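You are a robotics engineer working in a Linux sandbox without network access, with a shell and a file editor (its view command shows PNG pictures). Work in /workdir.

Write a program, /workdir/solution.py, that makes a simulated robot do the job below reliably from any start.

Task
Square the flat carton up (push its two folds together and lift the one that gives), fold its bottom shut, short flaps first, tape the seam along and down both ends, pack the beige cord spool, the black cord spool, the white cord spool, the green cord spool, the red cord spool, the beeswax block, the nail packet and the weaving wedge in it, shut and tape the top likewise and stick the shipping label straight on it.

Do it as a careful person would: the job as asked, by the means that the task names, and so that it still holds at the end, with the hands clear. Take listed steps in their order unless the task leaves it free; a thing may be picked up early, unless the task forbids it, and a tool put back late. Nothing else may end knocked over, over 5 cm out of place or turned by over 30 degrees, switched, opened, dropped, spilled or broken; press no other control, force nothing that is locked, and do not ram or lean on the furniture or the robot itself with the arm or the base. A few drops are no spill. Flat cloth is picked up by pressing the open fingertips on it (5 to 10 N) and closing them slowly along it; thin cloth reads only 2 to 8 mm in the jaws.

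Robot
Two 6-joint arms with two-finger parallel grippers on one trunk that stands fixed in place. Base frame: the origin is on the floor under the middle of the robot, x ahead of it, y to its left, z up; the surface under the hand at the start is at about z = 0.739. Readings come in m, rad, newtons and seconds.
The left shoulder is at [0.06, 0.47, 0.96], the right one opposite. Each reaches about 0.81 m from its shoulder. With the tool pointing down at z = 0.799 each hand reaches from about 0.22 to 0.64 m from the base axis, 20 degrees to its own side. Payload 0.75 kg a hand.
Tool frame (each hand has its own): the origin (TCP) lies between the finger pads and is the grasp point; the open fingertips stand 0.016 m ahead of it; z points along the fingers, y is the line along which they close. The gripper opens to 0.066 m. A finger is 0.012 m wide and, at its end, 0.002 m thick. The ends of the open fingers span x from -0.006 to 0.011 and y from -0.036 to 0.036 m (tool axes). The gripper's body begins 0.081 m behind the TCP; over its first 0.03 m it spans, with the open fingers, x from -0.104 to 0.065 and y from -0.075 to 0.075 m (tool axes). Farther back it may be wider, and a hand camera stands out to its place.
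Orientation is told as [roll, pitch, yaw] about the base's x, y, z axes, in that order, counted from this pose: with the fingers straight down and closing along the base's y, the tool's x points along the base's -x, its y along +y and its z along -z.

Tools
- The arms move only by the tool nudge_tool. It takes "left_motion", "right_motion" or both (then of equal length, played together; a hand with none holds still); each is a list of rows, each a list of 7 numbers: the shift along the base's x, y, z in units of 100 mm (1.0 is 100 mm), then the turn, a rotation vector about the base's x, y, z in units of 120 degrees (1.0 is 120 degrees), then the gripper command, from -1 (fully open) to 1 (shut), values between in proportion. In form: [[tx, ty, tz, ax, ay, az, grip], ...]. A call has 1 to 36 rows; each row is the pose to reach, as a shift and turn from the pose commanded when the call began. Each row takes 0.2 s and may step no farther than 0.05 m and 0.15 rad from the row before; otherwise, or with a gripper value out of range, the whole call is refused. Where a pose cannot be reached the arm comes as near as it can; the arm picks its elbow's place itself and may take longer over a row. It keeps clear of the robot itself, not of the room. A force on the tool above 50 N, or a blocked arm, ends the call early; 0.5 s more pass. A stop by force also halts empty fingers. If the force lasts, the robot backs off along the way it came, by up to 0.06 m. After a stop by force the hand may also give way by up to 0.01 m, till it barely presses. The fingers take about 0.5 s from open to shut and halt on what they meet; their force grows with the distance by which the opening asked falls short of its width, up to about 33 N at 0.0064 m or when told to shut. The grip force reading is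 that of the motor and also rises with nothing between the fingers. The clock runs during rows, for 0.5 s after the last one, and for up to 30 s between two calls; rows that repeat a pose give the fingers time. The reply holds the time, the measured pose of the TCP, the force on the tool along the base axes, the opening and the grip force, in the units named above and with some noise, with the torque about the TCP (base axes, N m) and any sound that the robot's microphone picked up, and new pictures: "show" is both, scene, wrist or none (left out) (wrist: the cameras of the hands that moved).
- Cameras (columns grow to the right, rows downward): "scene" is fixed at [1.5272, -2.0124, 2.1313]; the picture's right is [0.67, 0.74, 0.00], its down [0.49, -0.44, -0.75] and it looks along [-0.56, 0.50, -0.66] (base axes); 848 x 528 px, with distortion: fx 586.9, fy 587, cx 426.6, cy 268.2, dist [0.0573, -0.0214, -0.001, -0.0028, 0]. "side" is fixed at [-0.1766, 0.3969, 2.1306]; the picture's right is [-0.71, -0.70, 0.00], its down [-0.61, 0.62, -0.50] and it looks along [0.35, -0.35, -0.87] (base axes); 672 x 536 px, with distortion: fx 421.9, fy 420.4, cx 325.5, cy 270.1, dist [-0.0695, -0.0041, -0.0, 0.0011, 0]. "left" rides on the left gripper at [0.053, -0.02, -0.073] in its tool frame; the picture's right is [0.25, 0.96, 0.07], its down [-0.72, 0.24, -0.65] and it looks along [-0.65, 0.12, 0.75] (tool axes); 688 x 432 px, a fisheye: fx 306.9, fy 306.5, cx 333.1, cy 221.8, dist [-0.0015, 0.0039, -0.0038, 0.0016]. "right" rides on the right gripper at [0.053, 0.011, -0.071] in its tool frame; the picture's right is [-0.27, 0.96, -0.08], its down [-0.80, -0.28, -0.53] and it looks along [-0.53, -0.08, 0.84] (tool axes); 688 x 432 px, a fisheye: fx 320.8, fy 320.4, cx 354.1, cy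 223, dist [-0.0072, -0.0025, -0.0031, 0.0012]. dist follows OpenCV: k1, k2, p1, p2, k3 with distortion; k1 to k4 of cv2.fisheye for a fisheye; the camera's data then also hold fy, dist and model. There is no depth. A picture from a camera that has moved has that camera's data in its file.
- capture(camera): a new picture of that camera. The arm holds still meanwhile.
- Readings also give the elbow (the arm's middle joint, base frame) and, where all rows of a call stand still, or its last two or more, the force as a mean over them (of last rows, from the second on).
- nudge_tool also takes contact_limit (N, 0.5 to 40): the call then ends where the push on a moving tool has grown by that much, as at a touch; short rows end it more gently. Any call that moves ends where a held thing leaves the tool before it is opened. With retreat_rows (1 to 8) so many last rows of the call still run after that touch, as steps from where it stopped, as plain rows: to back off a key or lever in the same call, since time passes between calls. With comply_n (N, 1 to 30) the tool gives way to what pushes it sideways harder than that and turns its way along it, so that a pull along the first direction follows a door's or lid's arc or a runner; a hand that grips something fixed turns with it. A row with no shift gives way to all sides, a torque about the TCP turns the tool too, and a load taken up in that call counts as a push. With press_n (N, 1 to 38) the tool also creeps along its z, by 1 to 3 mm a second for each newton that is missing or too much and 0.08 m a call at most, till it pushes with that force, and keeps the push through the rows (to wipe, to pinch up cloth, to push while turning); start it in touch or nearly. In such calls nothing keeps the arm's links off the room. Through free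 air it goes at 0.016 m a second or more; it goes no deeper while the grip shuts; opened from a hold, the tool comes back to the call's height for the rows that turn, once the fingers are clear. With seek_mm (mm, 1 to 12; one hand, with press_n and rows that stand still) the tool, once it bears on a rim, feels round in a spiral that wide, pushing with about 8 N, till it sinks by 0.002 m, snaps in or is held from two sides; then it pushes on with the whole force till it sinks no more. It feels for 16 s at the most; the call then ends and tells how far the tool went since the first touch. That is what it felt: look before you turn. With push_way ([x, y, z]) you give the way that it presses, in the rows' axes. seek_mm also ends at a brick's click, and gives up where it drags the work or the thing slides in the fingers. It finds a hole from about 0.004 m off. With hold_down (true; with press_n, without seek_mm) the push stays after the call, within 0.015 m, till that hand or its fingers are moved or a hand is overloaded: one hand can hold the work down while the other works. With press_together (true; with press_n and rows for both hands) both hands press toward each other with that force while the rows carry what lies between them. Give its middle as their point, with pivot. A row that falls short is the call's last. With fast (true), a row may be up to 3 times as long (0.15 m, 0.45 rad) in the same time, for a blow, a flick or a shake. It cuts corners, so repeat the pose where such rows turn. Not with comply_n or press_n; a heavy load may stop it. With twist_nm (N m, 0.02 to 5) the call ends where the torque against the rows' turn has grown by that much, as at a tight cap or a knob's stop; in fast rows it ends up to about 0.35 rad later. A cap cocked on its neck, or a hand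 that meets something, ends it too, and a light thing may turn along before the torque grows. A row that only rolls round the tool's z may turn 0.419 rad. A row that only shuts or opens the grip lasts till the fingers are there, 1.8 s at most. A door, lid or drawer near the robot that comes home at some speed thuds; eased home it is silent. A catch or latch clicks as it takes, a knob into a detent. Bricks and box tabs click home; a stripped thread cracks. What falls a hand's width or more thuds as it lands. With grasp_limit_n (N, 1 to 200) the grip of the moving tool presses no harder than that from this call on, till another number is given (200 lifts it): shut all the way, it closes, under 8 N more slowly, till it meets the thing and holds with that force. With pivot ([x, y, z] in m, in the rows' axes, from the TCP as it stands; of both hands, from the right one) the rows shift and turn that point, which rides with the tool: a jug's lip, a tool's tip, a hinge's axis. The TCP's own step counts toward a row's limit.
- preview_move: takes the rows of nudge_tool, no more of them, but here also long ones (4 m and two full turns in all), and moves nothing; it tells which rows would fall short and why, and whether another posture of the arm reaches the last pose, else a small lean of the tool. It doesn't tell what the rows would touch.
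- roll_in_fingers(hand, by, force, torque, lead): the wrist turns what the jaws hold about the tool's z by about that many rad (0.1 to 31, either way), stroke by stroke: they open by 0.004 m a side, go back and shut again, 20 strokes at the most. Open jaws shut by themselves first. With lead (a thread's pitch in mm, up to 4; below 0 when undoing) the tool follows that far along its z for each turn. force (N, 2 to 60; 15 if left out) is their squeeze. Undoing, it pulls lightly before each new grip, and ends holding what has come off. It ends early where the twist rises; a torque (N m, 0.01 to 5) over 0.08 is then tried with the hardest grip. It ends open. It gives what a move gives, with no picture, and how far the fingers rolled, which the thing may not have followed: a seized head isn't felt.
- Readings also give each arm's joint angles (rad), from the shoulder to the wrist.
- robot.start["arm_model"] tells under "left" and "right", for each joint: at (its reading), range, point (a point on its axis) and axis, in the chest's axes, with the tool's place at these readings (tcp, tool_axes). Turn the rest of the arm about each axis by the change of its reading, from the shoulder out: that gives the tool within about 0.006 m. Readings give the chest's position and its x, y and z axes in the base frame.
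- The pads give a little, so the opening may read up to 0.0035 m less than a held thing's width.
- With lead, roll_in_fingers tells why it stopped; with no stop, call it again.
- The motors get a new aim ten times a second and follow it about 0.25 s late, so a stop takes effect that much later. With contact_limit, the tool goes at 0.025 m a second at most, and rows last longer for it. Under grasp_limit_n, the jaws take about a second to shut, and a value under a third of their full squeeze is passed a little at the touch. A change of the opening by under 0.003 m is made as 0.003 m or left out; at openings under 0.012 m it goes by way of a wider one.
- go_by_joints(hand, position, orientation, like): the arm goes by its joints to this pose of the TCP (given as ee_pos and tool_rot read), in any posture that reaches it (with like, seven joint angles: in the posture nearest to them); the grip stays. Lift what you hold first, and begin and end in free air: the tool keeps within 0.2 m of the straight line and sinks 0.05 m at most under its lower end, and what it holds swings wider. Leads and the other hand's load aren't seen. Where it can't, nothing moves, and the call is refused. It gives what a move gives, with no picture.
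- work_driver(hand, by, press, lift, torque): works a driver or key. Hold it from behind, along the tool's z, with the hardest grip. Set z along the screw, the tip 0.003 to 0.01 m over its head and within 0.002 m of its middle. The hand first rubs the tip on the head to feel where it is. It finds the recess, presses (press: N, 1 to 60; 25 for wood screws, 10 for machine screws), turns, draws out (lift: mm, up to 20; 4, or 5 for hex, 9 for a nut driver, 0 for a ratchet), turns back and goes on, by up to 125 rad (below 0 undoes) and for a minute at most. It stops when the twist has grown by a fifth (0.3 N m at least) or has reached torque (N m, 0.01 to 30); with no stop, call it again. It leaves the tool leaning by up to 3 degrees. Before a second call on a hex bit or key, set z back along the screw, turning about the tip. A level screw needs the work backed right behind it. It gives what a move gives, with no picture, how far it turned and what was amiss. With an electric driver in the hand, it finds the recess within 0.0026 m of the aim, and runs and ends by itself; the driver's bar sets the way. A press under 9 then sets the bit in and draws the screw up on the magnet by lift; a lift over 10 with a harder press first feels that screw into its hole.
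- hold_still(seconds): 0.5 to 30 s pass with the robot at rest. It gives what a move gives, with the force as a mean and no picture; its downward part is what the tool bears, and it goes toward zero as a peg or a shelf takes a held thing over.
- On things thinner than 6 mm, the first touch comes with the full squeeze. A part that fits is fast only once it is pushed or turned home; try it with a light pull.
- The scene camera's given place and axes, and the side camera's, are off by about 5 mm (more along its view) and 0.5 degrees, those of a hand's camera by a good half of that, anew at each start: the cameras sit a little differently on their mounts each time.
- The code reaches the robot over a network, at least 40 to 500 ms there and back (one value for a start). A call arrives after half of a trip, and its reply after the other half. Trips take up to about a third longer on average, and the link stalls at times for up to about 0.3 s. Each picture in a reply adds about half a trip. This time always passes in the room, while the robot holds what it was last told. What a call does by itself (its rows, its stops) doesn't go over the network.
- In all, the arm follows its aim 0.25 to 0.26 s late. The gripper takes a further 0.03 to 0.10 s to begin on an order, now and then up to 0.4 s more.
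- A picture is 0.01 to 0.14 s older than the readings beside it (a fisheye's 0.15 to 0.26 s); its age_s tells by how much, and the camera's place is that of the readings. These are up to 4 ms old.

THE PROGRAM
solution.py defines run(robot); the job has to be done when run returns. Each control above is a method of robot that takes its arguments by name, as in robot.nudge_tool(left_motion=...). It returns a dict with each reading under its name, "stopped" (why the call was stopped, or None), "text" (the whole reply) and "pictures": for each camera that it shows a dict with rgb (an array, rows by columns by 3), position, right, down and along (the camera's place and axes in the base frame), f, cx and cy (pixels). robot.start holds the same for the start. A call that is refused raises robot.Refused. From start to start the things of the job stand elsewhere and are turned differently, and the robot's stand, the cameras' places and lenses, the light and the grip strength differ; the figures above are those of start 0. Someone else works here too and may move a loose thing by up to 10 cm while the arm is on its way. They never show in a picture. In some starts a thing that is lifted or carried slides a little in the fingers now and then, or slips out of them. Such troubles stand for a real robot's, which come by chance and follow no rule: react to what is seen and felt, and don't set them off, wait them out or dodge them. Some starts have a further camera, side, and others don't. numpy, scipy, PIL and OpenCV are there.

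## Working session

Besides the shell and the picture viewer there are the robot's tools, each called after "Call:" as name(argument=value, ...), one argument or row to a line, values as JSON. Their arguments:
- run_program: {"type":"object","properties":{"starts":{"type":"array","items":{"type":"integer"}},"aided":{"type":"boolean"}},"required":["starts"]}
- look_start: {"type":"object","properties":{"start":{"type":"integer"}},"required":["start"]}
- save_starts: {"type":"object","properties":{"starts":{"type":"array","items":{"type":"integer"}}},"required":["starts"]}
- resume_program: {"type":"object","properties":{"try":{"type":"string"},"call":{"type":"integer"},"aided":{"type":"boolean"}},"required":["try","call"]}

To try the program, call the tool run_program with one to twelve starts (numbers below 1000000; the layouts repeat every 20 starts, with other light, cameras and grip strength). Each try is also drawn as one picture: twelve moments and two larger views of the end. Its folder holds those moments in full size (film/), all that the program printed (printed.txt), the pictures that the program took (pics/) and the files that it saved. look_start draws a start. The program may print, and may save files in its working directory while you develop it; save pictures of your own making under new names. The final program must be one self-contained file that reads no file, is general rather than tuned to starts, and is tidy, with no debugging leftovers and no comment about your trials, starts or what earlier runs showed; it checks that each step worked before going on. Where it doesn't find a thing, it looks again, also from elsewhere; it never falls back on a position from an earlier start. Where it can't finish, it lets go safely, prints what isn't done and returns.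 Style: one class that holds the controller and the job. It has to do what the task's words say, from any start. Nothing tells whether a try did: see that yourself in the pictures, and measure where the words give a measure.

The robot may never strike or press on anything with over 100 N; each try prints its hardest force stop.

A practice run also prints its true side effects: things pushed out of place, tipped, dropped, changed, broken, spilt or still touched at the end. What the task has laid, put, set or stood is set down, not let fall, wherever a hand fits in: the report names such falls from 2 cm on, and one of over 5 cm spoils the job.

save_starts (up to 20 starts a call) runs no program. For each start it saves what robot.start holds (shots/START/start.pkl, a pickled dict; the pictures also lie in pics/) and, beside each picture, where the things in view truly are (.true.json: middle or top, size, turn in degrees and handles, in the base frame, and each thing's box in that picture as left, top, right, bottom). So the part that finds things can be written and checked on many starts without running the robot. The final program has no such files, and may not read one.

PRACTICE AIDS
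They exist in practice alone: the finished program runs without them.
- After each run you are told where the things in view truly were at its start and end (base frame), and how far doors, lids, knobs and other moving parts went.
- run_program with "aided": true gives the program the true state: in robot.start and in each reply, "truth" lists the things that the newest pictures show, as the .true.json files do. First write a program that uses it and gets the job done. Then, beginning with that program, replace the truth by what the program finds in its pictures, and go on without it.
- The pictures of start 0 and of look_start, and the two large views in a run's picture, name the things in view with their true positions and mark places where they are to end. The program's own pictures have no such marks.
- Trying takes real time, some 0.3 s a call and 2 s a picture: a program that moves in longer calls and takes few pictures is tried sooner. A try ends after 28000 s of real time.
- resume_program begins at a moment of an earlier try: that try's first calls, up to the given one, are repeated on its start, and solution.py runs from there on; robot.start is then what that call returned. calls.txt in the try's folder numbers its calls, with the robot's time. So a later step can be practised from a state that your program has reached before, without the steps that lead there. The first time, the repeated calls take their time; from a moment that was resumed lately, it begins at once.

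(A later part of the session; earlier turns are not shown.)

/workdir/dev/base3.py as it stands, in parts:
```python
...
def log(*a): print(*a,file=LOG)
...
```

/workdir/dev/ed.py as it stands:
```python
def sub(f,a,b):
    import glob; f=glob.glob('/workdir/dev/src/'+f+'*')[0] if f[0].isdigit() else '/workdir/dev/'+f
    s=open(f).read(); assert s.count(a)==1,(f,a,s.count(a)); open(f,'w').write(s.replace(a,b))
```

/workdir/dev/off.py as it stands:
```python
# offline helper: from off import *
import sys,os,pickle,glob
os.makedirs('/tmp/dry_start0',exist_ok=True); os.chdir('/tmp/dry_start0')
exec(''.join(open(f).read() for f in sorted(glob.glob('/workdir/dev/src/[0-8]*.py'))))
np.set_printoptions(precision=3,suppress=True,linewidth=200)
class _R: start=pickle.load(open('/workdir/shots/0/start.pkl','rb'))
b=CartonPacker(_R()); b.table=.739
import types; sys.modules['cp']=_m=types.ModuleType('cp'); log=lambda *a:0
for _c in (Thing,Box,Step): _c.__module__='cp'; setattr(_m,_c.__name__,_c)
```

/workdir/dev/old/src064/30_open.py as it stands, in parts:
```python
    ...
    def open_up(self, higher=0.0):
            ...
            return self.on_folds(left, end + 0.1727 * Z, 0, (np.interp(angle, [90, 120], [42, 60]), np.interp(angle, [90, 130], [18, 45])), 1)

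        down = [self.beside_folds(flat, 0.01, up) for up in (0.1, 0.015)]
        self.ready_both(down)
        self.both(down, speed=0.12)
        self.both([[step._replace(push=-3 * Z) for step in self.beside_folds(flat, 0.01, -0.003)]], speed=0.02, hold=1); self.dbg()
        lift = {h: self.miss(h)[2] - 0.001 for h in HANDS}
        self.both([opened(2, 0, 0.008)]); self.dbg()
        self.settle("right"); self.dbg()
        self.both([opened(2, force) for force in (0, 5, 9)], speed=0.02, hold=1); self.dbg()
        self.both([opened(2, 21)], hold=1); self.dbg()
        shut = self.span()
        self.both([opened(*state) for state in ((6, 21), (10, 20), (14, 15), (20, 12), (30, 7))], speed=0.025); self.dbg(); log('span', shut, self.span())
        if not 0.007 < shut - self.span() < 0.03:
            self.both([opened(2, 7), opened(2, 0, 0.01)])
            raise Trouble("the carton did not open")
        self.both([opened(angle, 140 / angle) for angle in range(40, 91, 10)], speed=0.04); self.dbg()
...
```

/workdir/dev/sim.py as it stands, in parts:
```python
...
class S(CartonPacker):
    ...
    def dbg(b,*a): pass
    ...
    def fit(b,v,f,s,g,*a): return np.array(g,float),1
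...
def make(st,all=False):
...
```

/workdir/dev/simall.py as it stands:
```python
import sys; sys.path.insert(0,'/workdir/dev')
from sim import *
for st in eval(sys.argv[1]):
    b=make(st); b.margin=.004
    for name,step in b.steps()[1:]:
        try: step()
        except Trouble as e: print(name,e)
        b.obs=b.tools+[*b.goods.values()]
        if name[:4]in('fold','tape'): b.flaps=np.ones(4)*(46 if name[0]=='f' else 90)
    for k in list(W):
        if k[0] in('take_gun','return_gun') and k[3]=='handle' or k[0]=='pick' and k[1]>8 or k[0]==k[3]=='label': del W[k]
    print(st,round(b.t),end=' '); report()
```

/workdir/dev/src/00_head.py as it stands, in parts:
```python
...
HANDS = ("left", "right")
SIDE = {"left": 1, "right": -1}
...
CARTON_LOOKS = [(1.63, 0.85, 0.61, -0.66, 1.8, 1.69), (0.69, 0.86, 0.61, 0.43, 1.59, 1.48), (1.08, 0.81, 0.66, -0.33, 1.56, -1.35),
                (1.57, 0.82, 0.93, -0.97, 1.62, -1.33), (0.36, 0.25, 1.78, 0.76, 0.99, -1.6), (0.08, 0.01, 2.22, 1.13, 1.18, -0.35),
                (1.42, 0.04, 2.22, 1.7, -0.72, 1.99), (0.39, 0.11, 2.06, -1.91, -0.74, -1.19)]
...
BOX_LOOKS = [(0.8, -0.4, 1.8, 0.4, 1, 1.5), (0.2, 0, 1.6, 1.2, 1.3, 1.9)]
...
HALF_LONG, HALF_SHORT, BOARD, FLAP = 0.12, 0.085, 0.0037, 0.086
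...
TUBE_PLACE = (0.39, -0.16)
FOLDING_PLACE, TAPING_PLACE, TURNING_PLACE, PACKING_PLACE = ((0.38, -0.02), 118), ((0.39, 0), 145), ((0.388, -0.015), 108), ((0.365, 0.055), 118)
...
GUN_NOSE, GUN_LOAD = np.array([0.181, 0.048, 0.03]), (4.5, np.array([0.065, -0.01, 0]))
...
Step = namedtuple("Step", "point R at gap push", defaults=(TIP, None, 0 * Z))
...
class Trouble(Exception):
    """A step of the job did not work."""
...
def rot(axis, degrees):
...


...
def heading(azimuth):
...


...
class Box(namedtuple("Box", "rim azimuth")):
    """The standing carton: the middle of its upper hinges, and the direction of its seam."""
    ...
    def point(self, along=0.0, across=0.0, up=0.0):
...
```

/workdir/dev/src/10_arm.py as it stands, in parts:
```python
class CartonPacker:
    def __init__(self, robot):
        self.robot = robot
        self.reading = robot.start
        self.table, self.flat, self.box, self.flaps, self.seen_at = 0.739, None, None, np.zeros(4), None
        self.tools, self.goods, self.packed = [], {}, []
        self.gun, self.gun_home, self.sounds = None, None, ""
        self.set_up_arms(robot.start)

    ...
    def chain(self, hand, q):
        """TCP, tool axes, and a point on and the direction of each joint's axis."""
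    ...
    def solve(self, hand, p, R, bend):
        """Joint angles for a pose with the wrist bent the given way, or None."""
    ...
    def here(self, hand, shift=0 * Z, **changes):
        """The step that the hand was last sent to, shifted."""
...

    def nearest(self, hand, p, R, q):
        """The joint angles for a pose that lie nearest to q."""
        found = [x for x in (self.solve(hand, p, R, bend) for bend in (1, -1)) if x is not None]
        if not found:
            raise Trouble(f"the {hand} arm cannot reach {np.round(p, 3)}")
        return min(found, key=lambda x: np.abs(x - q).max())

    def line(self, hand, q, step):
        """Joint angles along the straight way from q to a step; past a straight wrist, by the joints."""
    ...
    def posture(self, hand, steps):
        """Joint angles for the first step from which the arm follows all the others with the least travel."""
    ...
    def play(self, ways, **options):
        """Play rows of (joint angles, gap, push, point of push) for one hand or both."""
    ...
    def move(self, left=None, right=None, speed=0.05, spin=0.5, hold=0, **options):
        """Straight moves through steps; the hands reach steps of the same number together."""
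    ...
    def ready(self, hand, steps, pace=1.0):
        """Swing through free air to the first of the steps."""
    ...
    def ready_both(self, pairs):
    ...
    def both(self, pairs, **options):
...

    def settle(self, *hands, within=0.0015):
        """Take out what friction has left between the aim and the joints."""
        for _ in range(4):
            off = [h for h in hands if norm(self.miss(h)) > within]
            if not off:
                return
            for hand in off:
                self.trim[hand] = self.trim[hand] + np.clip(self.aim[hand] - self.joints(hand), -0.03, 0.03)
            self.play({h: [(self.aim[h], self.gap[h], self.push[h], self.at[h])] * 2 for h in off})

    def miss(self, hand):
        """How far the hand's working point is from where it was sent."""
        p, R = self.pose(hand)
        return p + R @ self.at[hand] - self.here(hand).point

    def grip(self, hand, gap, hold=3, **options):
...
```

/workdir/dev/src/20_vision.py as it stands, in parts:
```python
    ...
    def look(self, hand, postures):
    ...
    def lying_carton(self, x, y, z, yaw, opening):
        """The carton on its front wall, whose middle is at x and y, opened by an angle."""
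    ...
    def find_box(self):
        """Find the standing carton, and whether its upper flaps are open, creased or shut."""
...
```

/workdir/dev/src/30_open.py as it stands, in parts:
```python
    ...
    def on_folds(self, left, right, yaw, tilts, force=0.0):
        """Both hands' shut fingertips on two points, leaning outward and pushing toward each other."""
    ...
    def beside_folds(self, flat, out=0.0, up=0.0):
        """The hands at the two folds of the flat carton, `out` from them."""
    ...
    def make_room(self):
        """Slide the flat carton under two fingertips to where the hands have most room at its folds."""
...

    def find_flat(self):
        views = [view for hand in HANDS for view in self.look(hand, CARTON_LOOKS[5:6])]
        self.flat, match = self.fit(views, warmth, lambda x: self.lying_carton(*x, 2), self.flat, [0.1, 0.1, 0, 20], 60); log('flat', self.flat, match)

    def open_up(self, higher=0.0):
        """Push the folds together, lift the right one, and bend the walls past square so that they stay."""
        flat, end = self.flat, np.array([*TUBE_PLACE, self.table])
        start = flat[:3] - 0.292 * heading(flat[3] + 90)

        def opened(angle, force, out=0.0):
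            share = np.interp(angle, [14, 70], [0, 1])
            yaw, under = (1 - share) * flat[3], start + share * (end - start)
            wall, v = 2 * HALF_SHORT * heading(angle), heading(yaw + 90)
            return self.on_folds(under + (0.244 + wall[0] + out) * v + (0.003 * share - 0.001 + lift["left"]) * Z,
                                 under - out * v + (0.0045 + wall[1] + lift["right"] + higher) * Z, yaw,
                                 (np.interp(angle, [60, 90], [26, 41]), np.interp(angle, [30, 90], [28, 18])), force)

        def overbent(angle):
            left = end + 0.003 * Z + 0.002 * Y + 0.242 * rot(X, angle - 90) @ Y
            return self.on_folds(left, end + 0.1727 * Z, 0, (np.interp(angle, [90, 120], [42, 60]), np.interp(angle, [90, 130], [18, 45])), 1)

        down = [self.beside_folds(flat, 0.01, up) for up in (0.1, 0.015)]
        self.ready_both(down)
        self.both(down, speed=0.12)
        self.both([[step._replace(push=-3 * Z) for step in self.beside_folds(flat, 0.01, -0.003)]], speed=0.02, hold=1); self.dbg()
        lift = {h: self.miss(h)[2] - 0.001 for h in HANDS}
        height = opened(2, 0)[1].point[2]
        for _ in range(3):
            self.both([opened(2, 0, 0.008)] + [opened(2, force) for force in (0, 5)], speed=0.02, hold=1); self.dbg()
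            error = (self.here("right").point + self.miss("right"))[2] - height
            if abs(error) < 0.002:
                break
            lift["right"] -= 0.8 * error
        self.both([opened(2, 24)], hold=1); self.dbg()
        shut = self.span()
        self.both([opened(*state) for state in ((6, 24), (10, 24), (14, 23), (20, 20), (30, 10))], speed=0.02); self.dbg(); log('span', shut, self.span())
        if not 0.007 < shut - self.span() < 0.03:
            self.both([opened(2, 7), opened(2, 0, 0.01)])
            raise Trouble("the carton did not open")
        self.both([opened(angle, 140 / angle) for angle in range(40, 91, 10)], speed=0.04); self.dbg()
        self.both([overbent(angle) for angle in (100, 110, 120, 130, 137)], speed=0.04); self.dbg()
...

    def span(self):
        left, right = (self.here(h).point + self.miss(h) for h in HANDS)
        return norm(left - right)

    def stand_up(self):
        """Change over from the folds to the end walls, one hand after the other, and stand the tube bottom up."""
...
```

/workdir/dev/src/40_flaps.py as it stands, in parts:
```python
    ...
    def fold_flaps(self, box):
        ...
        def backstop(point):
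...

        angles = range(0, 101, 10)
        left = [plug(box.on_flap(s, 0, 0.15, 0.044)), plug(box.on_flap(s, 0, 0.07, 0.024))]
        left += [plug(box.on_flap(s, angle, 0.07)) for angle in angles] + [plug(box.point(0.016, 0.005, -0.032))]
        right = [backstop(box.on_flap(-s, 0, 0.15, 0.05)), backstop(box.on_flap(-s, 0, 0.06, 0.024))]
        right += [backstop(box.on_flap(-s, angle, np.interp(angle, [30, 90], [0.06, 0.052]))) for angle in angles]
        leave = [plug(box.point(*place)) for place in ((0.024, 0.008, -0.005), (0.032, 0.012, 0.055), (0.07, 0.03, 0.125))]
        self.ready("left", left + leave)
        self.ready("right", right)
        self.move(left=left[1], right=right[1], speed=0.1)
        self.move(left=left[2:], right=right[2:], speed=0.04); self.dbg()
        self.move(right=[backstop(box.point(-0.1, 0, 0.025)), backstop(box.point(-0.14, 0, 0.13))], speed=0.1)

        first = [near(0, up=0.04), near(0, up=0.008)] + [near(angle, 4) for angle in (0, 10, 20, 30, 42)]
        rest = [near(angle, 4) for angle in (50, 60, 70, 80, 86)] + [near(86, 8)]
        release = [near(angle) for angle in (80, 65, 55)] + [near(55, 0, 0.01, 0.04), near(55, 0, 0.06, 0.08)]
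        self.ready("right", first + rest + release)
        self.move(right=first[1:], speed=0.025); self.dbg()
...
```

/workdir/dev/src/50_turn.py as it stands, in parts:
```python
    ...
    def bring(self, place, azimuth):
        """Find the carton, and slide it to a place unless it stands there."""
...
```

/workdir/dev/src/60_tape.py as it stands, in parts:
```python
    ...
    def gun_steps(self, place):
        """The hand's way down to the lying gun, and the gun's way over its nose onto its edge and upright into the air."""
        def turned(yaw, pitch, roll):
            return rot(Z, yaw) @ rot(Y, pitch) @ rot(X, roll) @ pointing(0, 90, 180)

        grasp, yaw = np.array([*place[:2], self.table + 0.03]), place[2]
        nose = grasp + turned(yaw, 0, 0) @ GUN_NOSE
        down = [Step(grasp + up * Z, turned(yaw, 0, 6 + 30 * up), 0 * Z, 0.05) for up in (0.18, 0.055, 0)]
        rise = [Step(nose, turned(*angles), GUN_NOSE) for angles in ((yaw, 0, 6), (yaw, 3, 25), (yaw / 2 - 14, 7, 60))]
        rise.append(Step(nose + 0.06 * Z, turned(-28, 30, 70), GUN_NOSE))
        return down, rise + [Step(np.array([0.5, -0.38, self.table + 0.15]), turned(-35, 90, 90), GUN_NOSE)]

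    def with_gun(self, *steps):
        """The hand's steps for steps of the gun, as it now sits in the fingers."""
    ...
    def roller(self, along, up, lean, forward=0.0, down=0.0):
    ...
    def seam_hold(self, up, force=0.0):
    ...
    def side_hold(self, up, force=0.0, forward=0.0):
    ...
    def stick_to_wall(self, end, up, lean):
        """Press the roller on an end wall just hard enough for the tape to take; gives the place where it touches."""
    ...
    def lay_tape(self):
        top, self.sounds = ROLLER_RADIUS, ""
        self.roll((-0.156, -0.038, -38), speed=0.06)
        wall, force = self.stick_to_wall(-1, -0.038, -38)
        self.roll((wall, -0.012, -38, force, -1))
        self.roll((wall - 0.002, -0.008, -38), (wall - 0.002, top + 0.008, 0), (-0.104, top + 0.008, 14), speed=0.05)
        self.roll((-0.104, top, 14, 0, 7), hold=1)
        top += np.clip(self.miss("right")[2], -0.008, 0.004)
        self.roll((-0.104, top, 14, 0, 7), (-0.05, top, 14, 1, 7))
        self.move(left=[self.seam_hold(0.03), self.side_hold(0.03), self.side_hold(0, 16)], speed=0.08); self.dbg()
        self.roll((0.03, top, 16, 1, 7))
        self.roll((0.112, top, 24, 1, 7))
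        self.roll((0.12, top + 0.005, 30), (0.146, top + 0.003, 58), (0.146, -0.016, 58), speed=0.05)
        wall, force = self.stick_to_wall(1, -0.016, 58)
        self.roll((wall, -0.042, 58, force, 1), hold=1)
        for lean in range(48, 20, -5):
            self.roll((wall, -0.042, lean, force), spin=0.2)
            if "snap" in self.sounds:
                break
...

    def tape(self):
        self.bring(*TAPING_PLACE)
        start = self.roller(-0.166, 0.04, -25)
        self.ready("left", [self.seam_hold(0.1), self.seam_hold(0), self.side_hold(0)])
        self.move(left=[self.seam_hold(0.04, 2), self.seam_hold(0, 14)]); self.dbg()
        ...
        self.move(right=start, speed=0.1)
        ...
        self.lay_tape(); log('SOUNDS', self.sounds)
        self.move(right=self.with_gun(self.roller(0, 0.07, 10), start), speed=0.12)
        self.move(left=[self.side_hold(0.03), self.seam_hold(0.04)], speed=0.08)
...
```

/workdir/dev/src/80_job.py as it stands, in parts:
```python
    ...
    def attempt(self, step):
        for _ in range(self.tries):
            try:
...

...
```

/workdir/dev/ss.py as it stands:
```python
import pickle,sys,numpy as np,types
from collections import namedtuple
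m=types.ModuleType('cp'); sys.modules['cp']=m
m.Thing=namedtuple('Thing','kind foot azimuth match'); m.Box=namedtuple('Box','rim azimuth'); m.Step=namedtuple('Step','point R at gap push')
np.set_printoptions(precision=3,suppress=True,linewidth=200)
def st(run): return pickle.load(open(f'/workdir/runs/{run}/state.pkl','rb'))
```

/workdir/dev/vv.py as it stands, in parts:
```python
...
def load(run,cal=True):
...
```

```bash
cd /workdir && cat dev/sim.py; ls shots/0 shots/0/pics
```

```text
# kinematic dry run against the true obstacles of all layouts: from sim import *; b=make(st); ...; report()
import sys; sys.path.insert(0,'/workdir/dev')
import off
from off import *
O=pickle.load(open('/workdir/dev/obs.pkl','rb')); off.log=lambda *a:0; W={}
ALL=[Thing(*t)._replace(match=st) for st in O for t in O[st][1]]
class S(CartonPacker):
    def command(b,h,q):
        p,R=b.chain(h,q)[:2]; P=hand_points(Step(p,R,0*Z,b.gap[h])); f=sys._getframe()
        while f.f_code.co_name in('command','play','move','both','swing','ready','ready_both','look','grip','settle'): f=f.f_back
        D=[('table',P[48:,2].min()-b.table,''),('platform',np.maximum(P[:,0]-.2,P[:,2]-.833).min(),'')]
        if P[:,2].min()<b.table+.09 and b.check: P=P[P[:,2]<b.table+.09]; D+=[(t.kind,clearance(P,[t._replace(foot=np.r_[t.foot[:2],b.table])]),t.match) for t in b.obs if norm(P-t.foot).min()<.13]
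        if sys._getframe(2).f_code.co_name=='swing':
            A=hand_points(Step(p,R,0*Z,b.gap[h])); o=HANDS[h=='left']
            if b.box: D.append(('BOX',clearance(A,b.obstacles()[-1:]),''))
            D.append(('HAND',norm(A[::3,None]-hand_points(Step(*b.chain(o,b.aim[o])[:2],0*Z,b.gap[o]))[::2]).min()-.02,''))
        for n,d,st in D:
            k=(f.f_code.co_name,f.f_lineno-f.f_code.co_firstlineno,h[0],n)
            if d<b.margin and d<W.get(k,(1,))[0]: W[k]=(d,st)
        return super().command(h,q)
    def dbg(b,*a): pass
    troll=tgun=cap=say=inbox=tlabel=dbg
    def view(b,h,**k): return None
    def fit(b,v,f,s,g,*a): return np.array(g,float),1
    def grip(b,h,gap,*a,**k):
        f=sys._getframe(1); w=LOOKS[f.f_locals['good'].kind].width if 'good' in f.f_locals else .022
        super().grip(h,gap or w,*a,**k); return w
    def gun_sits_well(b): return True
    def find_tools(b,v): return b.tools
    def spot(b,v,kind,*a): return [t._replace(match=1) for t in b.goods.values() if t.kind==kind]
    def find_box(b): [b.look(h,BOX_LOOKS) for h in HANDS]
def make(st,all=False):
    class R:
        start=off._R.start
        def nudge_tool(s,**k):
            o=dict(b.reading); o['text']='heard: rip snap'; o['stopped']=None
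            for h in HANDS: o[h+'_joint angles']=np.insert(b.aim[h],2,0)
            b.fast+=k.get('fast',0); b.t+=.7+.2*len(k.get('left_motion',k.get('right_motion',[])))+k.get('seconds',0)
            return o
        hold_still=go_by_joints=nudge_tool
    b=S(R()); b.flat=O[st][0]; b.table=b.flat[2]; T=[Thing(*t)._replace(match=st) for t in O[st][1]]; b.obs=ALL if all else T; b.tools=[t for k in('label','handle','feeder','roll') for t in T if t.kind==k]; b.goods=dict(zip(SLOTS,[t for k in('spool','block','packet','wedge') for t in T if t.kind==k])); b.margin=.008; b.t=b.fast=0; b.check=True
    b.aim={h:np.array(PARK,float) for h in HANDS}; return b
def report():
    for k,v in W.items(): print(*k,'%d'%(v[0]*1000),'st',v[1],end=' | ')
    print(); W.clear()
shots/0:
pics
start.pkl

shots/0/pics:
000_left.json
000_left.png
000_left.true.json
000_right.json
000_right.png
000_right.true.json
000_scene.json
000_scene.png
000_scene.true.json
000_side.json
000_side.png
000_side.true.json
```

```bash
cd /workdir && python3 - <<'P'
import sys; sys.path.insert(0,'dev')
from sim import *
for st in O:
    b=make(st); h=b.tools[1]; l=b.tools[0]; print(st,h.foot[:2].round(3),round(h.azimuth),'label',l.foot[:2].round(3),round(l.azimuth),'flat',np.round(b.flat,3))
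for st in (2,):
    b=make(st); h=b.tools[1]; pl=[*(h.foot+.048*heading(h.azimuth))[:2],h.azimuth]; d,r=b.gun_steps(pl)
    b.box=Box(np.array([.39,0,b.table+.187]),145)
    q=b.posture('right',d+r)
    for s in d+r+[b.roller(-.166,.04,-25),b.roller(-.156,-.038,-38),b.roller(-.1,.012,14),b.roller(.14,-.04,58)]:
        w=b.line('right',q,s); q=w[-1]; print(q.round(2),np.abs(w).max(0)[3:].round(2))
print(b.range['right'])
P
```

```text
0 [ 0.322 -0.429] 7 label [ 0.565 -0.292] -3 flat [ 0.435  0.1    0.739 -3.   ]
1 [ 0.374 -0.393] 8 label [ 0.706 -0.262] 24 flat [0.407 0.149 0.738 7.   ]
2 [ 0.395 -0.403] 15 label [ 0.616 -0.234] 5 flat [0.433 0.137 0.738 5.   ]
3 [ 0.423 -0.36 ] -37 label [ 0.635 -0.277] -11 flat [ 0.458  0.104  0.742 -7.   ]
4 [ 0.36  -0.446] -11 label [ 0.68  -0.277] -22 flat [  0.46    0.073   0.731 -18.   ]
5 [ 0.602 -0.294] -3 label [ 0.576 -0.293] -3 flat [ 0.446  0.099  0.736 -3.   ]
6 [ 0.414 -0.423] -28 label [ 0.483 -0.301] -11 flat [ 0.43   0.1    0.743 -8.   ]
7 [ 0.308 -0.457] 4 label [ 0.557 -0.332] -6 flat [ 0.447  0.066  0.743 -6.   ]
8 [ 0.337 -0.454] 6 label [ 0.583 -0.324] -4 flat [ 0.463  0.072  0.743 -4.   ]
9 [ 0.628 -0.233] 5 label [ 0.602 -0.235] 5 flat [0.423 0.137 0.737 5.   ]
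10 [ 0.602 -0.256] 1 label [ 0.576 -0.256] 1 flat [0.421 0.127 0.739 1.   ]
11 [ 0.372 -0.438] 11 label [ 0.603 -0.284] 1 flat [0.445 0.098 0.737 1.   ]
12 [ 0.327 -0.446] 9 label [ 0.566 -0.302] -1 flat [ 0.425  0.087  0.73  -1.   ]
13 [ 0.604 -0.326] -5 label [ 0.578 -0.324] -5 flat [ 0.462  0.072  0.738 -5.   ]
14 [ 0.601 -0.32 ] -4 label [ 0.575 -0.318] -4 flat [ 0.453  0.077  0.743 -4.   ]
15 [ 0.627 -0.233] 4 label [ 0.601 -0.235] 4 flat [0.424 0.138 0.737 4.   ]
16 [ 0.609 -0.253] 1 label [ 0.583 -0.253] 1 flat [0.428 0.13  0.741 1.   ]
17 [ 0.636 -0.277] 2 label [ 0.61  -0.278] 2 flat [0.448 0.102 0.73  2.   ]
18 [ 0.593 -0.311] -2 label [ 0.567 -0.31 ] -2 flat [ 0.432  0.081  0.731 -2.   ]
19 [ 0.586 -0.293] -2 label [ 0.56  -0.292] -2 flat [ 0.426  0.099  0.741 -2.   ]
[ 0.1   0.18  1.74 -2.94 -1.27 -0.22] [2.94 1.27 0.22]
[ 0.14  0.37  1.91 -2.97 -0.88 -0.24] [2.97 1.27 0.24]
[ 0.15  0.5   1.93 -2.98 -0.73 -0.23] [2.98 0.88 0.24]
[ 0.14  0.49  1.93 -2.99 -0.74 -0.23] [2.99 0.74 0.23]
[-0.04  0.54  1.81 -2.67 -1.03 -0.58] [2.99 1.03 0.58]
[-0.19  0.65  1.9  -1.99 -1.23 -0.8 ] [2.67 1.23 0.8 ]
[-0.13  0.44  1.91 -1.67 -1.24 -0.18] [1.99 1.26 0.8 ]
[-0.35  0.22  1.96 -1.42 -1.36  0.95] [1.67 1.36 0.95]
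[ 0.32  0.43  1.44 -1.19 -0.7   1.53] [1.42 1.36 1.53]
[ 0.29  0.62  1.5  -0.99 -0.84  1.46] [1.19 0.84 1.53]
[ 0.72  0.17  1.8  -0.56 -0.47  0.27] [0.99 0.84 1.46]
[ 1.59  0.57  1.57  0.93 -0.83 -1.75] [0.93 0.83 1.75]
[[-3.054  3.054]
 [-1.815  1.222]
 [ 0.035  3.107]
 [-3.054  3.054]
 [-1.833  2.199]
 [-3.054  3.054]]
```

```bash
cd /workdir/dev; python3 - <<'P'
from ss import *
S=st('067_start2')
print(S[204]['offset'])
for n in (204,205,208,209,211,213,214,215,219,220,221,226): print(n,S[n]['aim']['right'],S[n]['aim']['left'])
import pickle
print(pickle.load(open('calib3.pkl','rb')))
P
```

```text
{'left': array([-0.013,  0.006, -0.003,  0.043, -0.011, -0.013]), 'right': array([-0.003,  0.005,  0.001,  0.007, -0.019, -0.043])}
204 [ 0.319  0.425  1.458 -1.177 -0.699  1.51 ] [ 1.111  0.289  1.757 -0.626  0.549  0.946]
205 [ 0.278  0.606  1.489 -1.093 -0.798  1.534] [ 1.111  0.289  1.757 -0.626  0.549  0.946]
208 [ 0.324  0.514  1.555 -1.074 -0.751  1.539] [ 1.111  0.289  1.757 -0.626  0.549  0.946]
209 [ 0.727  0.145  1.779 -0.564 -0.353  0.271] [ 1.111  0.289  1.757 -0.626  0.549  0.946]
211 [ 0.868  0.138  1.844 -0.128 -0.363 -0.137] [ 1.111  0.289  1.757 -0.626  0.549  0.946]
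213 [ 1.099  0.146  1.835  0.493 -0.404 -0.739] [ 0.586  0.627  1.239  0.803  1.384 -1.803]
214 [ 1.367  0.243  1.714  0.98  -0.566 -1.308] [ 0.586  0.627  1.239  0.803  1.384 -1.803]
215 [ 1.625  0.566  1.486  1.105 -0.849 -1.936] [ 0.586  0.627  1.239  0.803  1.384 -1.803]
219 [ 1.566  0.509  1.597  1.021 -0.821 -1.671] [ 0.586  0.627  1.239  0.803  1.384 -1.803]
220 [ 1.488  0.276  1.477  1.372 -0.597 -1.752] [ 0.586  0.627  1.239  0.803  1.384 -1.803]
221 [ 0.318  0.417  1.424  1.821  0.658 -1.504] [ 0.586  0.627  1.239  0.803  1.384 -1.803]
226 [ 0.318  0.417  1.424  1.821  0.658 -1.504] [ 1.111  0.236  1.69  -0.53   0.649  0.829]
{2: {'offset': {'left': array([-0.013,  0.007, -0.004,  0.043, -0.011, -0.013]), 'right': array([-0.002,  0.005,  0.   ,  0.007, -0.019, -0.043])}, 'mount': {'left': array([-0.001,  0.002,  0.004,  0.   ,  0.002, -0.   ]), 'right': array([ 0.   , -0.002,  0.003, -0.   , -0.   , -0.   ])}, 'table': np.float64(0.7359366443402083)}, 7: {'offset': {'left': array([ 0.035,  0.007, -0.006, -0.046, -0.079,  0.036]), 'right': array([-0.017,  0.007, -0.001, -0.012, -0.003, -0.051])}, 'mount': {'left': array([ 0.001,  0.004,  0.001, -0.003, -0.   , -0.001]), 'right': array([-0.002, -0.005,  0.005,  0.001,  0.   ,  0.   ])}, 'table': np.float64(0.7416928782453365)}, 11: {'offset': {'left': array([-0.005, -0.001,  0.002,  0.063, -0.024,  0.042]), 'right': array([-0.004,  0.007,  0.003, -0.034,  0.039, -0.023])}, 'mount': {'left': array([-0.004,  0.003,  0.001, -0.002, -0.001, -0.   ]), 'right': array([-0.002, -0.005,  0.003,  0.003, -0.001,  0.   ])}, 'table': np.float64(0.7353558704456032)}}
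```

```bash
cd /workdir && cp -r dev/src dev/old/src067 && python3 - <<'P'
import sys; sys.path.insert(0,'dev')
from ed import sub
s=open('dev/src/10_arm.py').read()
a=s.index('    def settle('); b=s.index('    def miss(')
s=s[:a]+'''    def level(self, hand):
        """Take out, by the shoulder, the error in height that friction has left."""
        for _ in range(12):
            error = self.miss(hand)[2]
            if abs(error) < 0.0008:
                return
            self.trim[hand] = self.trim[hand] + np.copysign(max(2 * abs(error), 0.003), error) * np.eye(6)[1]
            self.grip(hand, self.gap[hand], hold=1)

'''+s[b:]
open('dev/src/10_arm.py','w').write(s)
sub('75','self.settle("right")','self.level("right")')
s=open('dev/src/30_open.py').read()
a=s.index('    def find_flat('); b=s.index('    def span(')
s=s[:a]+'''    def find_flat(self):
        """Find the lying carton; gives the angle to which it is open."""
        views = [view for hand in HANDS for view in self.look(hand, CARTON_LOOKS[5:6])]
        for opening, doubt in ((2, 0), (15, 15), (45, 20), (85, 20), (2, 0)):
            found, match = self.fit(views, warmth, lambda x: self.lying_carton(*x), [*self.flat, opening], [0.1, 0.1, 0, 20, doubt], 60); log('flat', found, round(match, 2))
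            if match > 0.65:
                self.flat = found[:4]
                return max(found[4], 2)
        raise Trouble("the lying carton is not to be seen")

    def opened(self, angle, force=0.0, share=0.0, lift=(0, 0), out=0.0):
        """The hands at the folds of the opening carton, which has slid a share of the way to its place."""
        start = self.flat[:3] - 0.292 * heading(self.flat[3] + 90)
        yaw, under = (1 - share) * self.flat[3], start + share * ([*TUBE_PLACE, self.table] - start)
        wall, v = 2 * HALF_SHORT * heading(angle), heading(yaw + 90)
        under = under + (1 - share) * (0.17 - 0.17 * np.cos(np.radians(self.opening))) * v
        steps = self.on_folds(under + (0.242 + wall[0]) * v + (0.0017 + 0.004 * share + lift[0]) * Z, under + (0.0019 + wall[1] + lift[1]) * Z,
                              yaw, (np.interp(angle, [60, 90], [26, 41]), np.interp(angle, [30, 90], [28, 18])), force)
        return [self.about_waist(hand, step, out) for hand, step in zip(HANDS, steps)]

    def crack_open(self):
        """Push the folds together, at the very height of their hinges, and lift the right one."""
        self.both([[step._replace(push=-3 * Z) for step in self.beside_folds(self.flat, 0.012, up)] for up in (0.012, -0.003)], speed=0.02, hold=1); self.dbg()
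        lift = np.array([self.miss(hand)[2] for hand in HANDS]) + 0.001 * np.sin(self.failures * np.array([1, 2]))
        self.both([self.beside_folds(self.flat, 0.012, 0.014), self.opened(2, lift=lift + 0.006, out=1.2), self.opened(2, lift=lift, out=1.2)]); self.dbg()
        for hand in HANDS:
            self.level(hand)
        self.dbg(); self.both([self.opened(2, lift=lift, out=-1)], speed=0.015, hold=1); self.dbg()
        shut = self.span()
        for force in (10, 22):
            self.both([self.opened(2, force, lift=lift)]); self.dbg()
            if not 0.4 < self.span() < 0.42:
                self.both([self.opened(2, lift=lift + 0.004, out=1.2)])
                raise Trouble("a fingertip slid off the carton's fold")
        self.both([self.opened(*state, lift=lift) for state in ((6, 22), (10, 22), (14, 20), (20, 16), (30, 9))], speed=0.02); self.dbg(); log('span', shut, self.span())
        if not 0.008 < shut - self.span() < 0.03:
            self.both([self.opened(2, 7, lift=lift + 0.002), self.opened(2, lift=lift + 0.004, out=1.2)])
            raise Trouble("the carton did not open")
        self.trim = {hand: np.zeros(6) for hand in HANDS}
        return lift

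    def overbend(self):
        """Bend the walls past square for a while, so that they stay square."""
        def bent(angle):
            corner = np.array([*TUBE_PLACE, self.table])
            return self.on_folds(corner + 0.005 * Z + 0.002 * Y + 0.242 * rot(X, angle - 90) @ Y, corner + 0.1727 * Z, 0,
                                 (np.interp(angle, [90, 120], [42, 60]), np.interp(angle, [90, 130], [18, 45])), 1)

        self.flat = np.array([TUBE_PLACE[0], TUBE_PLACE[1] + HALF_LONG, self.table, 0])
        self.both([bent(angle) for angle in (100, 110, 120, 130, 137)], speed=0.04); self.dbg()
        self.robot.hold_still(seconds=20)
        self.both([bent(angle) for angle in range(130, 89, -10)], speed=0.04); self.dbg()

    def square_up(self):
        if self.box:
            return
        if not self.failures or self.find_flat() < 5:
            self.make_room()
        self.opening = angle = self.find_flat()
        down = [self.opened(angle, lift=(up, up), out=1.8) for up in (0.1, 0.02)]
        self.ready_both(down)
        self.both(down, speed=0.12)
        if angle < 5:
            lift = self.crack_open()
        else:
            lift = (0.002, 0)
            self.both([self.opened(angle, lift=lift, out=1.8)] + [self.opened(x, 280 / (x + 10), lift=lift) for x in (angle, max(angle, 30))], speed=0.02)
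        angles = np.linspace(max(angle, 30), 90, 7)[1:]
        self.both([self.opened(x, 140 / x, share, lift) for x, share in zip(angles, (0.3, 0.6, 0.85, 1, 1, 1))], speed=0.04); self.dbg()
        self.overbend()
        self.stand_up()

'''+s[b:]
open('dev/src/30_open.py','w').write(s)
sub('30',"((2, 0), (15, 15), (45, 20), (85, 20), (2, 0))","((2, 0), (15, 15), (45, 20), (85, 20))")
sub('10','''    def nearest(''','''    def about_waist(self, hand, step, degrees):
        """A step turned outward by the arm's first joint alone, which keeps its height exactly."""
        turn = rot(Z, SIDE[hand] * degrees)
        return step._replace(point=self.shoulder[hand] + turn @ (step.point - self.shoulder[hand]), R=turn @ step.R)

    def nearest(''')
sub('10','''        self.tools, self.goods, self.packed = [], {}, []
''','''        self.opening, self.failures = 2, 0
        self.tools, self.goods, self.packed = [], {}, []
''')
sub('80','for _ in range(self.tries):','for self.failures in range(self.tries):')
# tape
sub('60','''        self.roll((-0.156, -0.038, -38), speed=0.06)
        wall, force = self.stick_to_wall(-1, -0.038, -38)
        self.roll((wall, -0.012, -38, force, -1))
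        self.roll((wall - 0.002, -0.008, -38), (wall - 0.002, top + 0.008, 0), (-0.104, top + 0.008, 14), speed=0.05)
        self.roll((-0.104, top, 14, 0, 7), hold=1)
''','''        self.roll((-0.156, -0.036, -38), speed=0.06)
        wall, force = self.stick_to_wall(-1, -0.036, -38)
        for up in np.arange(0.004, 0.04, 0.004):
            self.roll((wall, up, -38, force))
            if self.miss("right") @ self.box.s > 0.01:
                break
        self.roll((-0.104, top, -28, 0, 7))
        self.roll((-0.104, top, 14, 0, 7), hold=1)
''')
sub('60','''        for lean in range(48, 20, -5):
            self.roll((wall, -0.042, lean, force), spin=0.2)
            if "snap" in self.sounds:''','''        snaps = self.sounds.count("snap")
        for lean in range(48, 20, -5):
            self.roll((wall, -0.042, lean, force), spin=0.2)
            if self.sounds.count("snap") > snaps:''')
sub('60','''self.with_gun(self.roller(0, 0.07, 10), start)''','''self.with_gun(self.roller(0, 0, 10)._replace(point=self.box.point(0, -0.06, 0.05)), start)''')
sub('60','''        down = [Step(grasp + up * Z, turned(yaw, 0, 6 + 30 * up), 0 * Z, 0.05) for up in (0.18, 0.055, 0)]
        rise = [Step(nose, turned(*angles), GUN_NOSE) for angles in ((yaw, 0, 6), (yaw, 3, 25), (yaw / 2 - 14, 7, 60))]
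        rise.append(Step(nose + 0.06 * Z, turned(-28, 30, 70), GUN_NOSE))
        return down, rise + [Step(np.array([0.5, -0.38, self.table + 0.15]), turned(-35, 90, 90), GUN_NOSE)]
''','''        aloft = [Step(nose + 0.06 * Z, turned(-28, 30, 70), GUN_NOSE), Step(np.array([0.5, -0.38, self.table + 0.15]), turned(-35, 90, 90), GUN_NOSE)]
        for roll in range(6, 24, 2):
            down = [Step(grasp + up * Z, turned(yaw, 0, roll + 30 * up), 0 * Z, 0.05) for up in (0.18, 0.055, 0)]
            rise = [Step(nose, turned(*angles), GUN_NOSE) for angles in ((yaw, 0, roll), (yaw, 3, 25), (yaw / 2 - 14, 7, 60))] + aloft
            with suppress(Trouble):
                self.posture("right", down + (rise if self.gun is None else self.with_gun(*rise)))
                return down, rise
        raise Trouble("the tape gun's place is out of reach")
''')
P
cat dev/off.py | head -20; python3 dev/simall.py 0,1,3,6; python3 - <<'P'
import sys; sys.path.insert(0,'/workdir/dev')
from sim import *
b=make(0)
for h in HANDS:
    for q in BOX_LOOKS+CARTON_LOOKS[4:]:
        p,R=b.chain(h,np.array(q,float))[:2]; print(h,(p+R@[.053,0,-.072]).round(2),(R@[-.6,0,.8]).round(2))
P
```

```text
# offline helper: from off import *
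import sys,os,pickle,glob
os.makedirs('/tmp/dry_start0',exist_ok=True); os.chdir('/tmp/dry_start0')
exec(''.join(open(f).read() for f in sorted(glob.glob('/workdir/dev/src/[0-8]*.py'))))
np.set_printoptions(precision=3,suppress=True,linewidth=200)
class _R: start=pickle.load(open('/workdir/shots/0/start.pkl','rb'))
b=CartonPacker(_R()); b.table=.739
import types; sys.modules['cp']=_m=types.ModuleType('cp'); log=lambda *a:0
for _c in (Thing,Box,Step): _c.__module__='cp'; setattr(_m,_c.__name__,_c)
square the carton up the carton did not open
left [0.21 0.18 1.24] [ 0.63 -0.22 -0.74]
left [0.44 0.26 1.25] [-0.11 -0.55 -0.83]
left [0.44 0.29 0.97] [ 0.01 -0.97 -0.26]
left [0.31 0.33 1.01] [ 0.58 -0.61 -0.54]
left [0.22 0.1  1.04] [ 0.3  -0.17 -0.94]
left [0.44 0.22 1.04] [-0.24 -0.42 -0.88]
right [ 0.21 -0.18  1.24] [ 0.63  0.22 -0.74]
right [ 0.44 -0.26  1.25] [-0.11  0.55 -0.83]
right [ 0.44 -0.29  0.97] [ 0.01  0.97 -0.26]
right [ 0.31 -0.33  1.01] [ 0.58  0.61 -0.54]
right [ 0.22 -0.1   1.04] [ 0.3   0.17 -0.94]
right [ 0.44 -0.22  1.04] [-0.24  0.42 -0.88]Traceback (most recent call last):
  File "/workdir/dev/simall.py", line 6, in <module>
    try: step()
         ~~~~^^
  File "<string>", line 776, in fold
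  File "<string>", line 836, in bring
AttributeError: 'NoneType' object has no attribute 'rim'
```

```bash
cd /workdir && python3 - <<'P'
import sys; sys.path.insert(0,'dev')
from ed import sub
sub('30','''        shut = self.span()
        for force''','''        for force''')
sub('30','''fold")
''','''fold")
        shut = self.span()
''')
sub('60','''        self.find_box()
        if self.flaps''','''        self.bring(*TURNING_PLACE)
        views = [view for hand in HANDS for view in self.look(hand, CARTON_LOOKS[4:5])]; self.seen_at = self.reading["time"]
        if self.flaps''')
sub('80','tries = 2','tries = 3')
P
python3 dev/simall.py 0,1,3,6
```

```text
tape the bottom the tape does not hold the flaps
tape the top the left wrist cannot follow the way to [0.4   0.066 0.877]
0 1026 take_gun 21 r roll 1 st 0 | return_gun 2 r roll 2 st 0 | fold_flaps 43 l HAND 2 st  | 
tape the bottom the tape does not hold the flaps
tape the top the left wrist cannot follow the way to [0.4   0.066 0.876]
1 1032 take_gun 21 r roll 0 st 1 | return_gun 2 r roll 2 st 1 | pick 4 l spool 1 st 1 | pick 8 l spool -1 st 1 | fold_flaps 43 l HAND 2 st  | label 20 r roll -16 st 1 | label 21 r roll -12 st 1 | label 22 r roll -7 st 1 | label 23 r roll -5 st 1 | 
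tape the bottom the right wrist cannot follow the way to [ 0.577 -0.536  0.792]
tape the top the right wrist cannot follow the way to [ 0.577 -0.536  0.792]
3 1259 find_box 0 r handle 0 st 3 | fold_flaps 43 l HAND 2 st  | 
tape the bottom the tape does not hold the flaps
tape the top the left wrist cannot follow the way to [0.4   0.066 0.881]
6 1025 stand_up 13 r label -1 st 6 | turn_over 11 r feeder 1 st 6 | turn_over 15 r feeder 3 st 6 | fold_flaps 43 l HAND 2 st  | 
```

```bash
cd /workdir && cat > dev/fuzz.py <<'P'
# fuzz.py n : kinematic feasibility of all steps under random offsets and places
import sys,traceback; sys.path.insert(0,'/workdir/dev')
from sim import *
import sim
S.command=CartonPacker.command
def swing(b,h,q,pace=1): b.play({h:[(q,b.gap[h],0*Z,b.at[h])]})
S.swing=swing
def find_box(b):
    [b.look(h,BOX_LOOKS) for h in HANDS]; k=1 if b.fresh else .35; b.fresh=False
    b.box=Box(b.box.rim+k*np.r_[rng.uniform(-.015,.015,2),0],b.box.azimuth+k*rng.uniform(-7,7)); b.seen_at=b.reading['time']; b.flaps=b.next_flaps*np.ones(4)
S.find_box=find_box
def sits(b): b.gun=np.r_[rng.uniform(-.003,.008),0,rng.uniform(-.003,.01),rng.normal(0,.03),rng.uniform(-.16,.03),rng.normal(0,.03)]; return True
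S.gun_sits_well=sits
from collections import Counter; C=Counter()
for k in range(int(sys.argv[1])):
    rng=np.random.default_rng(k); st=[0,1,2,3,4,6,7,8,11,12][k%10]; b=make(st)
    b.offset={h:rng.normal(0,[.015,.008,.008,.05,.05,.05]) for h in HANDS}; b.joints=lambda h:b.aim[h]
    b.tools=[t._replace(foot=t.foot+np.r_[rng.normal(0,.008,2),0],azimuth=t.azimuth+rng.normal(0,3)) for t in b.tools]
    for name,step in b.steps()[1:]:
        b.fresh=True; b.next_flaps={'fold':np.array([86,46]*2),'tape':90,'stic':90}.get(name[:4],0)
        try: step()
        except Trouble as e:
            f=[f for f in traceback.extract_tb(e.__traceback__) if f.name not in('move','line','nearest','both','ready','ready_both','posture','roll')][-1]
            C[name[:12],f.name,f.lineno,str(e)[:32]]+=1; print(k,end=' '); b.gun=None
print(); src=''.join(open(f).read() for f in sorted(glob.glob('/workdir/dev/src/[0-8]*.py'))).split('\n')
for k,v in C.most_common(): print(v,*k,'::',src[k[2]-1].strip()[:90])
P
time python3 dev/fuzz.py 30
```

```text
0 0 1 1 2 2 3 3 4 4 5 5 5 6 6 6 7 7 8 8 9 9 10 10 11 11 12 12 13 13 14 14 15 15 16 16 17 17 18 18 19 19 20 20 21 21 22 22 23 23 24 24 25 25 26 26 27 27 27 28 28 29 29 
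21 tape the top lay_tape 990 the left wrist cannot follow the :: self.move(left=[self.seam_hold(0.03), self.side_hold(0.03), self.side_hold(0, 16)], speed=
16 tape the bot tape 1021 the tape does not hold the flaps :: raise Trouble("the tape does not hold the flaps")
9 tape the bot return_gun 946 the right wrist cannot follow th :: self.move(right=self.with_gun(*rise[::-1]), speed=0.08, spin=0.35)
9 tape the top tape 1021 the tape does not hold the flaps :: raise Trouble("the tape does not hold the flaps")
5 tape the bot return_gun 949 the right wrist cannot follow th :: self.move(right=[self.here("right", 0.05 * Z), down[0]], speed=0.1)
3 fold the top fold_flaps 808 the right wrist cannot follow th :: self.move(right=[backstop(box.point(-0.1, 0, 0.025)), backstop(box.point(-0.14, 0, 0.13))]
real	1m4.973s
user	1m5.087s
sys	0m0.048s
```

```bash
cd /workdir && python3 - <<'P'
import sys; sys.path.insert(0,'dev')
from ed import sub
sub('sim.py',"            return o\n","            o['time']=b.t; return o\n")
sub('60','[self.seam_hold(0.1), self.seam_hold(0), self.side_hold(0)]','[self.seam_hold(up) for up in (0.1, 0, 0.03)] + [self.side_hold(up) for up in (0.03, 0)]')
sub('40','''        self.ready("right", right)
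''','''        away = [backstop(box.point(-0.1, 0, 0.025)), backstop(box.point(-0.14, 0, 0.13))]
        self.ready("right", right + away)
''')
sub('40','right=[backstop(box.point(-0.1, 0, 0.025)), backstop(box.point(-0.14, 0, 0.13))]','right=away')
P
python3 - <<'P'
import sys; sys.path.insert(0,'/workdir/dev')
from sim import *
def show(b,h,steps,bend):
    q=b.solve(h,steps[0].point-steps[0].R@steps[0].at,steps[0].R,bend); print(h,bend,q)
    if q is None: return
    for s in steps[1:]:
        try: w=b.line(h,q,s); q=w[-1]; print('  ',q.round(2),np.abs(w).max(0)[[3,5]].round(2),np.abs(w[:,4]).min().round(2))
        except Trouble as e: print(e); return
b=make(0)
for z in(.105,.187):
    b.box=Box(np.array([.39,0,b.table+z]),145)
    for bend in(1,-1): show(b,'left',[b.seam_hold(u) for u in(.1,0,.03)]+[b.side_hold(.03),b.side_hold(0)],bend)
for st in (3,6,7):
    b=make(st); h=b.tools[1]; pl=[*(h.foot+.048*heading(h.azimuth))[:2],h.azimuth]; d,r=b.gun_steps(pl); show(b,'right',d+r,-1); show(b,'right',d+r,1)
P
```

```text
left 1 [ 1.11   0.259  1.726 -0.575  0.601  0.886]
   [ 1.11  0.43  1.84 -0.95  0.39  1.3 ] [0.95 1.3 ] 0.39
   [ 1.11  0.37  1.82 -0.8   0.44  1.15] [0.95 1.3 ] 0.39
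   [ 0.58  0.69  1.3   0.82  1.3  -1.89] [0.99 1.89] 0.21
   [ 0.58  0.73  1.33  0.84  1.25 -1.95] [0.84 1.95] 1.25
left -1 [ 1.11   0.259  1.726  2.567 -0.601 -2.255]
   [ 1.11  0.43  1.84  2.2  -0.39 -1.84] [2.57 2.26] 0.39
   [ 1.11  0.37  1.82  2.34 -0.44 -2.  ] [2.34 2.  ] 0.39
the left wrist cannot follow the way to [0.4   0.066 0.878]
left 1 [ 1.11   0.182  1.549 -0.433  0.823  0.7  ]
   [ 1.11  0.28  1.75 -0.62  0.56  0.94] [0.62 0.94] 0.56
   [ 1.11  0.24  1.7  -0.55  0.63  0.85] [0.62 0.94] 0.56
   [ 0.58  0.59  1.19  0.79  1.44 -1.74] [0.82 1.74] 0.45
   [ 0.58  0.62  1.24  0.8   1.39 -1.8 ] [0.8 1.8] 1.39
left -1 [ 1.11   0.182  1.549  2.709 -0.823 -2.442]
   [ 1.11  0.28  1.75  2.52 -0.56 -2.2 ] [2.71 2.44] 0.56
   [ 1.11  0.24  1.7   2.59 -0.63 -2.29] [2.59 2.29] 0.56
the left wrist cannot follow the way to [0.4   0.066 0.96 ]
right -1 [ 0.13   0.132  1.784 -2.982 -1.091  0.712]
   [ 0.15  0.36  1.92 -3.01 -0.77  0.71] [3.01 0.71] 0.77
   [ 0.16  0.5   1.92 -3.02 -0.65  0.72] [3.02 0.72] 0.65
   [ 0.16  0.48  1.93 -3.02 -0.66  0.71] [3.02 0.72] 0.65
   [-0.02  0.38  2.1  -2.38 -0.57  0.  ] [3.02 0.71] 0.56
   [-0.42  0.5   2.24 -1.72 -1.07 -0.96] [2.38 0.96] 0.57
   [-0.53  0.43  1.92 -1.94 -1.51 -0.24] [1.94 0.96] 1.07
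   [-0.35  0.21  1.95 -1.42 -1.35  0.96] [1.94 0.96] 1.35
right 1 [ 0.13   0.132  1.784  0.16   1.091 -2.43 ]
   [ 0.15  0.36  1.92  0.13  0.77 -2.43] [0.16 2.44] 0.77
   [ 0.16  0.5   1.92  0.12  0.65 -2.42] [0.13 2.43] 0.65
   [ 0.16  0.48  1.93  0.12  0.66 -2.43] [0.12 2.43] 0.65
the right wrist cannot follow the way to [ 0.577 -0.536  0.742]
right -1 [-0.028  0.122  1.793 -2.946 -1.144  0.387]
   [ 0.    0.34  1.94 -2.98 -0.8   0.38] [2.98 0.39] 0.8
   [ 0.02  0.48  1.95 -2.99 -0.67  0.39] [2.99 0.39] 0.67
   [ 0.01  0.46  1.96 -2.99 -0.68  0.38] [2.99 0.39] 0.67
   [-0.2   0.41  2.04 -2.46 -0.73 -0.22] [2.99 0.38] 0.67
   [-0.53  0.57  2.06 -1.94 -1.18 -0.87] [2.46 0.87] 0.73
   [-0.58  0.5   1.77 -1.97 -1.58 -0.19] [2.   0.87] 1.18
   [-0.35  0.21  1.95 -1.42 -1.35  0.96] [1.97 0.96] 1.35
right 1 [-0.028  0.122  1.793  0.196  1.144 -2.755]
   [ 0.    0.34  1.94  0.16  0.8  -2.76] [0.2  2.76] 0.8
   [ 0.02  0.48  1.95  0.15  0.67 -2.75] [0.16 2.76] 0.67
   [ 0.01  0.46  1.96  0.15  0.68 -2.76] [0.15 2.76] 0.67
the right wrist cannot follow the way to [ 0.594 -0.573  0.743]
right -1 [-0.077 -0.121  2.088 -2.931 -1.211 -0.225]
   [-0.03  0.13  2.28 -2.95 -0.75 -0.25] [2.95 0.25] 0.75
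   [-0.02  0.29  2.31 -2.94 -0.55 -0.26] [2.95 0.26] 0.55
   [-0.03  0.28  2.31 -2.95 -0.57 -0.26] [2.95 0.26] 0.55
   [-0.26  0.33  2.2  -2.62 -0.89 -0.71] [2.95 0.71] 0.57
   [-0.5   0.51  2.19 -2.11 -1.25 -1.  ] [2.62 1.  ] 0.89
   [-0.46  0.29  2.14 -1.88 -1.44 -0.32] [2.11 1.  ] 1.25
   [-0.35  0.21  1.95 -1.42 -1.35  0.96] [1.88 0.96] 1.35
right 1 [-0.077 -0.121  2.088  0.21   1.211  2.916]
   [-0.03  0.13  2.28  0.19  0.75  2.89] [0.21 2.92] 0.75
   [-0.02  0.29  2.31  0.2   0.55  2.89] [0.2  2.89] 0.55
   [-0.03  0.28  2.31  0.19  0.57  2.88] [0.2  2.89] 0.55
   [-0.26  0.33  2.2   0.52  0.89  2.44] [0.52 2.88] 0.57
   [-0.5   0.51  2.19  1.03  1.25  2.14] [1.03 2.44] 0.89
   [-0.46  0.29  2.14  1.26  1.44  2.82] [1.26 2.82] 1.25
the right wrist cannot follow the way to [ 0.5   -0.38   0.893]
```

```bash
cd /workdir && python3 - <<'P'
import sys; sys.path.insert(0,'dev')
from ed import sub
sub('fuzz.py',"print(k,end=' ')","print(k,b.aim['right'][3:].round(1),end=' ')")
sub('60','self.move(right=[self.here("right", 0.05 * Z), down[0]], speed=0.1)','self.move(right=self.here("right", 0.05 * Z))\n        self.ready("right", down)')
P
python3 dev/fuzz.py 30
```

```text
0 [ 1.7  0.7 -1.4] 1 [ 1.5  0.7 -1.2] 1 [-1.2 -0.8  1.4] 2 [-1.1 -0.8  1.3] 3 [ 1.7  0.7 -1.2] 3 [-2.9 -0.4  0.6] 4 [-3.  -0.6 -0. ] 4 [-3.  -0.6  0. ] 5 [-2.9 -0.6  0.4] 7 [ 1.7  0.7 -1.3] 8 [ 1.6  0.6 -1.3] 8 [-1.3 -0.8  1.5] 9 [ 1.8  0.7 -1.5] 9 [-0.9 -0.8  1.1] 10 [ 1.6  0.7 -1.3] 13 [-3.  -0.5  0.7] 14 [-1.2 -0.8  1.4] 15 [ 1.6  0.7 -1.3] 15 [-2.9 -0.5  0.2] 17 [ 1.7  0.7 -1.4] 18 [-1.3 -0.8  1.5] 21 [-3.  -0.7 -0.1] 22 [-1.3 -0.8  1.5] 23 [-3.  -0.5  0.6] 23 [-3.  -0.6  0.7] 24 [ 1.7  0.7 -1.4] 26 [ 1.7  0.8 -1.4] 26 [-3.  -0.5 -0.1] 28 [-1.  -0.8  1.2] 
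11 tape the bot return_gun 947 the right wrist cannot follow th :: self.move(right=self.with_gun(*rise[::-1]), speed=0.08, spin=0.35)
8 tape the top tape 1016 the left wrist cannot follow the :: self.move(left=[self.side_hold(0.03), self.seam_hold(0.04)], speed=0.08)
6 tape the top return_gun 950 the right wrist cannot follow th :: self.move(right=self.here("right", 0.05 * Z))
2 tape the bot return_gun 950 the right wrist cannot follow th :: self.move(right=self.here("right", 0.05 * Z))
1 tape the bot return_gun 950 the right arm cannot reach [ 0.4 :: self.move(right=self.here("right", 0.05 * Z))
1 tape the top return_gun 950 the right arm cannot reach [ 0.4 :: self.move(right=self.here("right", 0.05 * Z))
```

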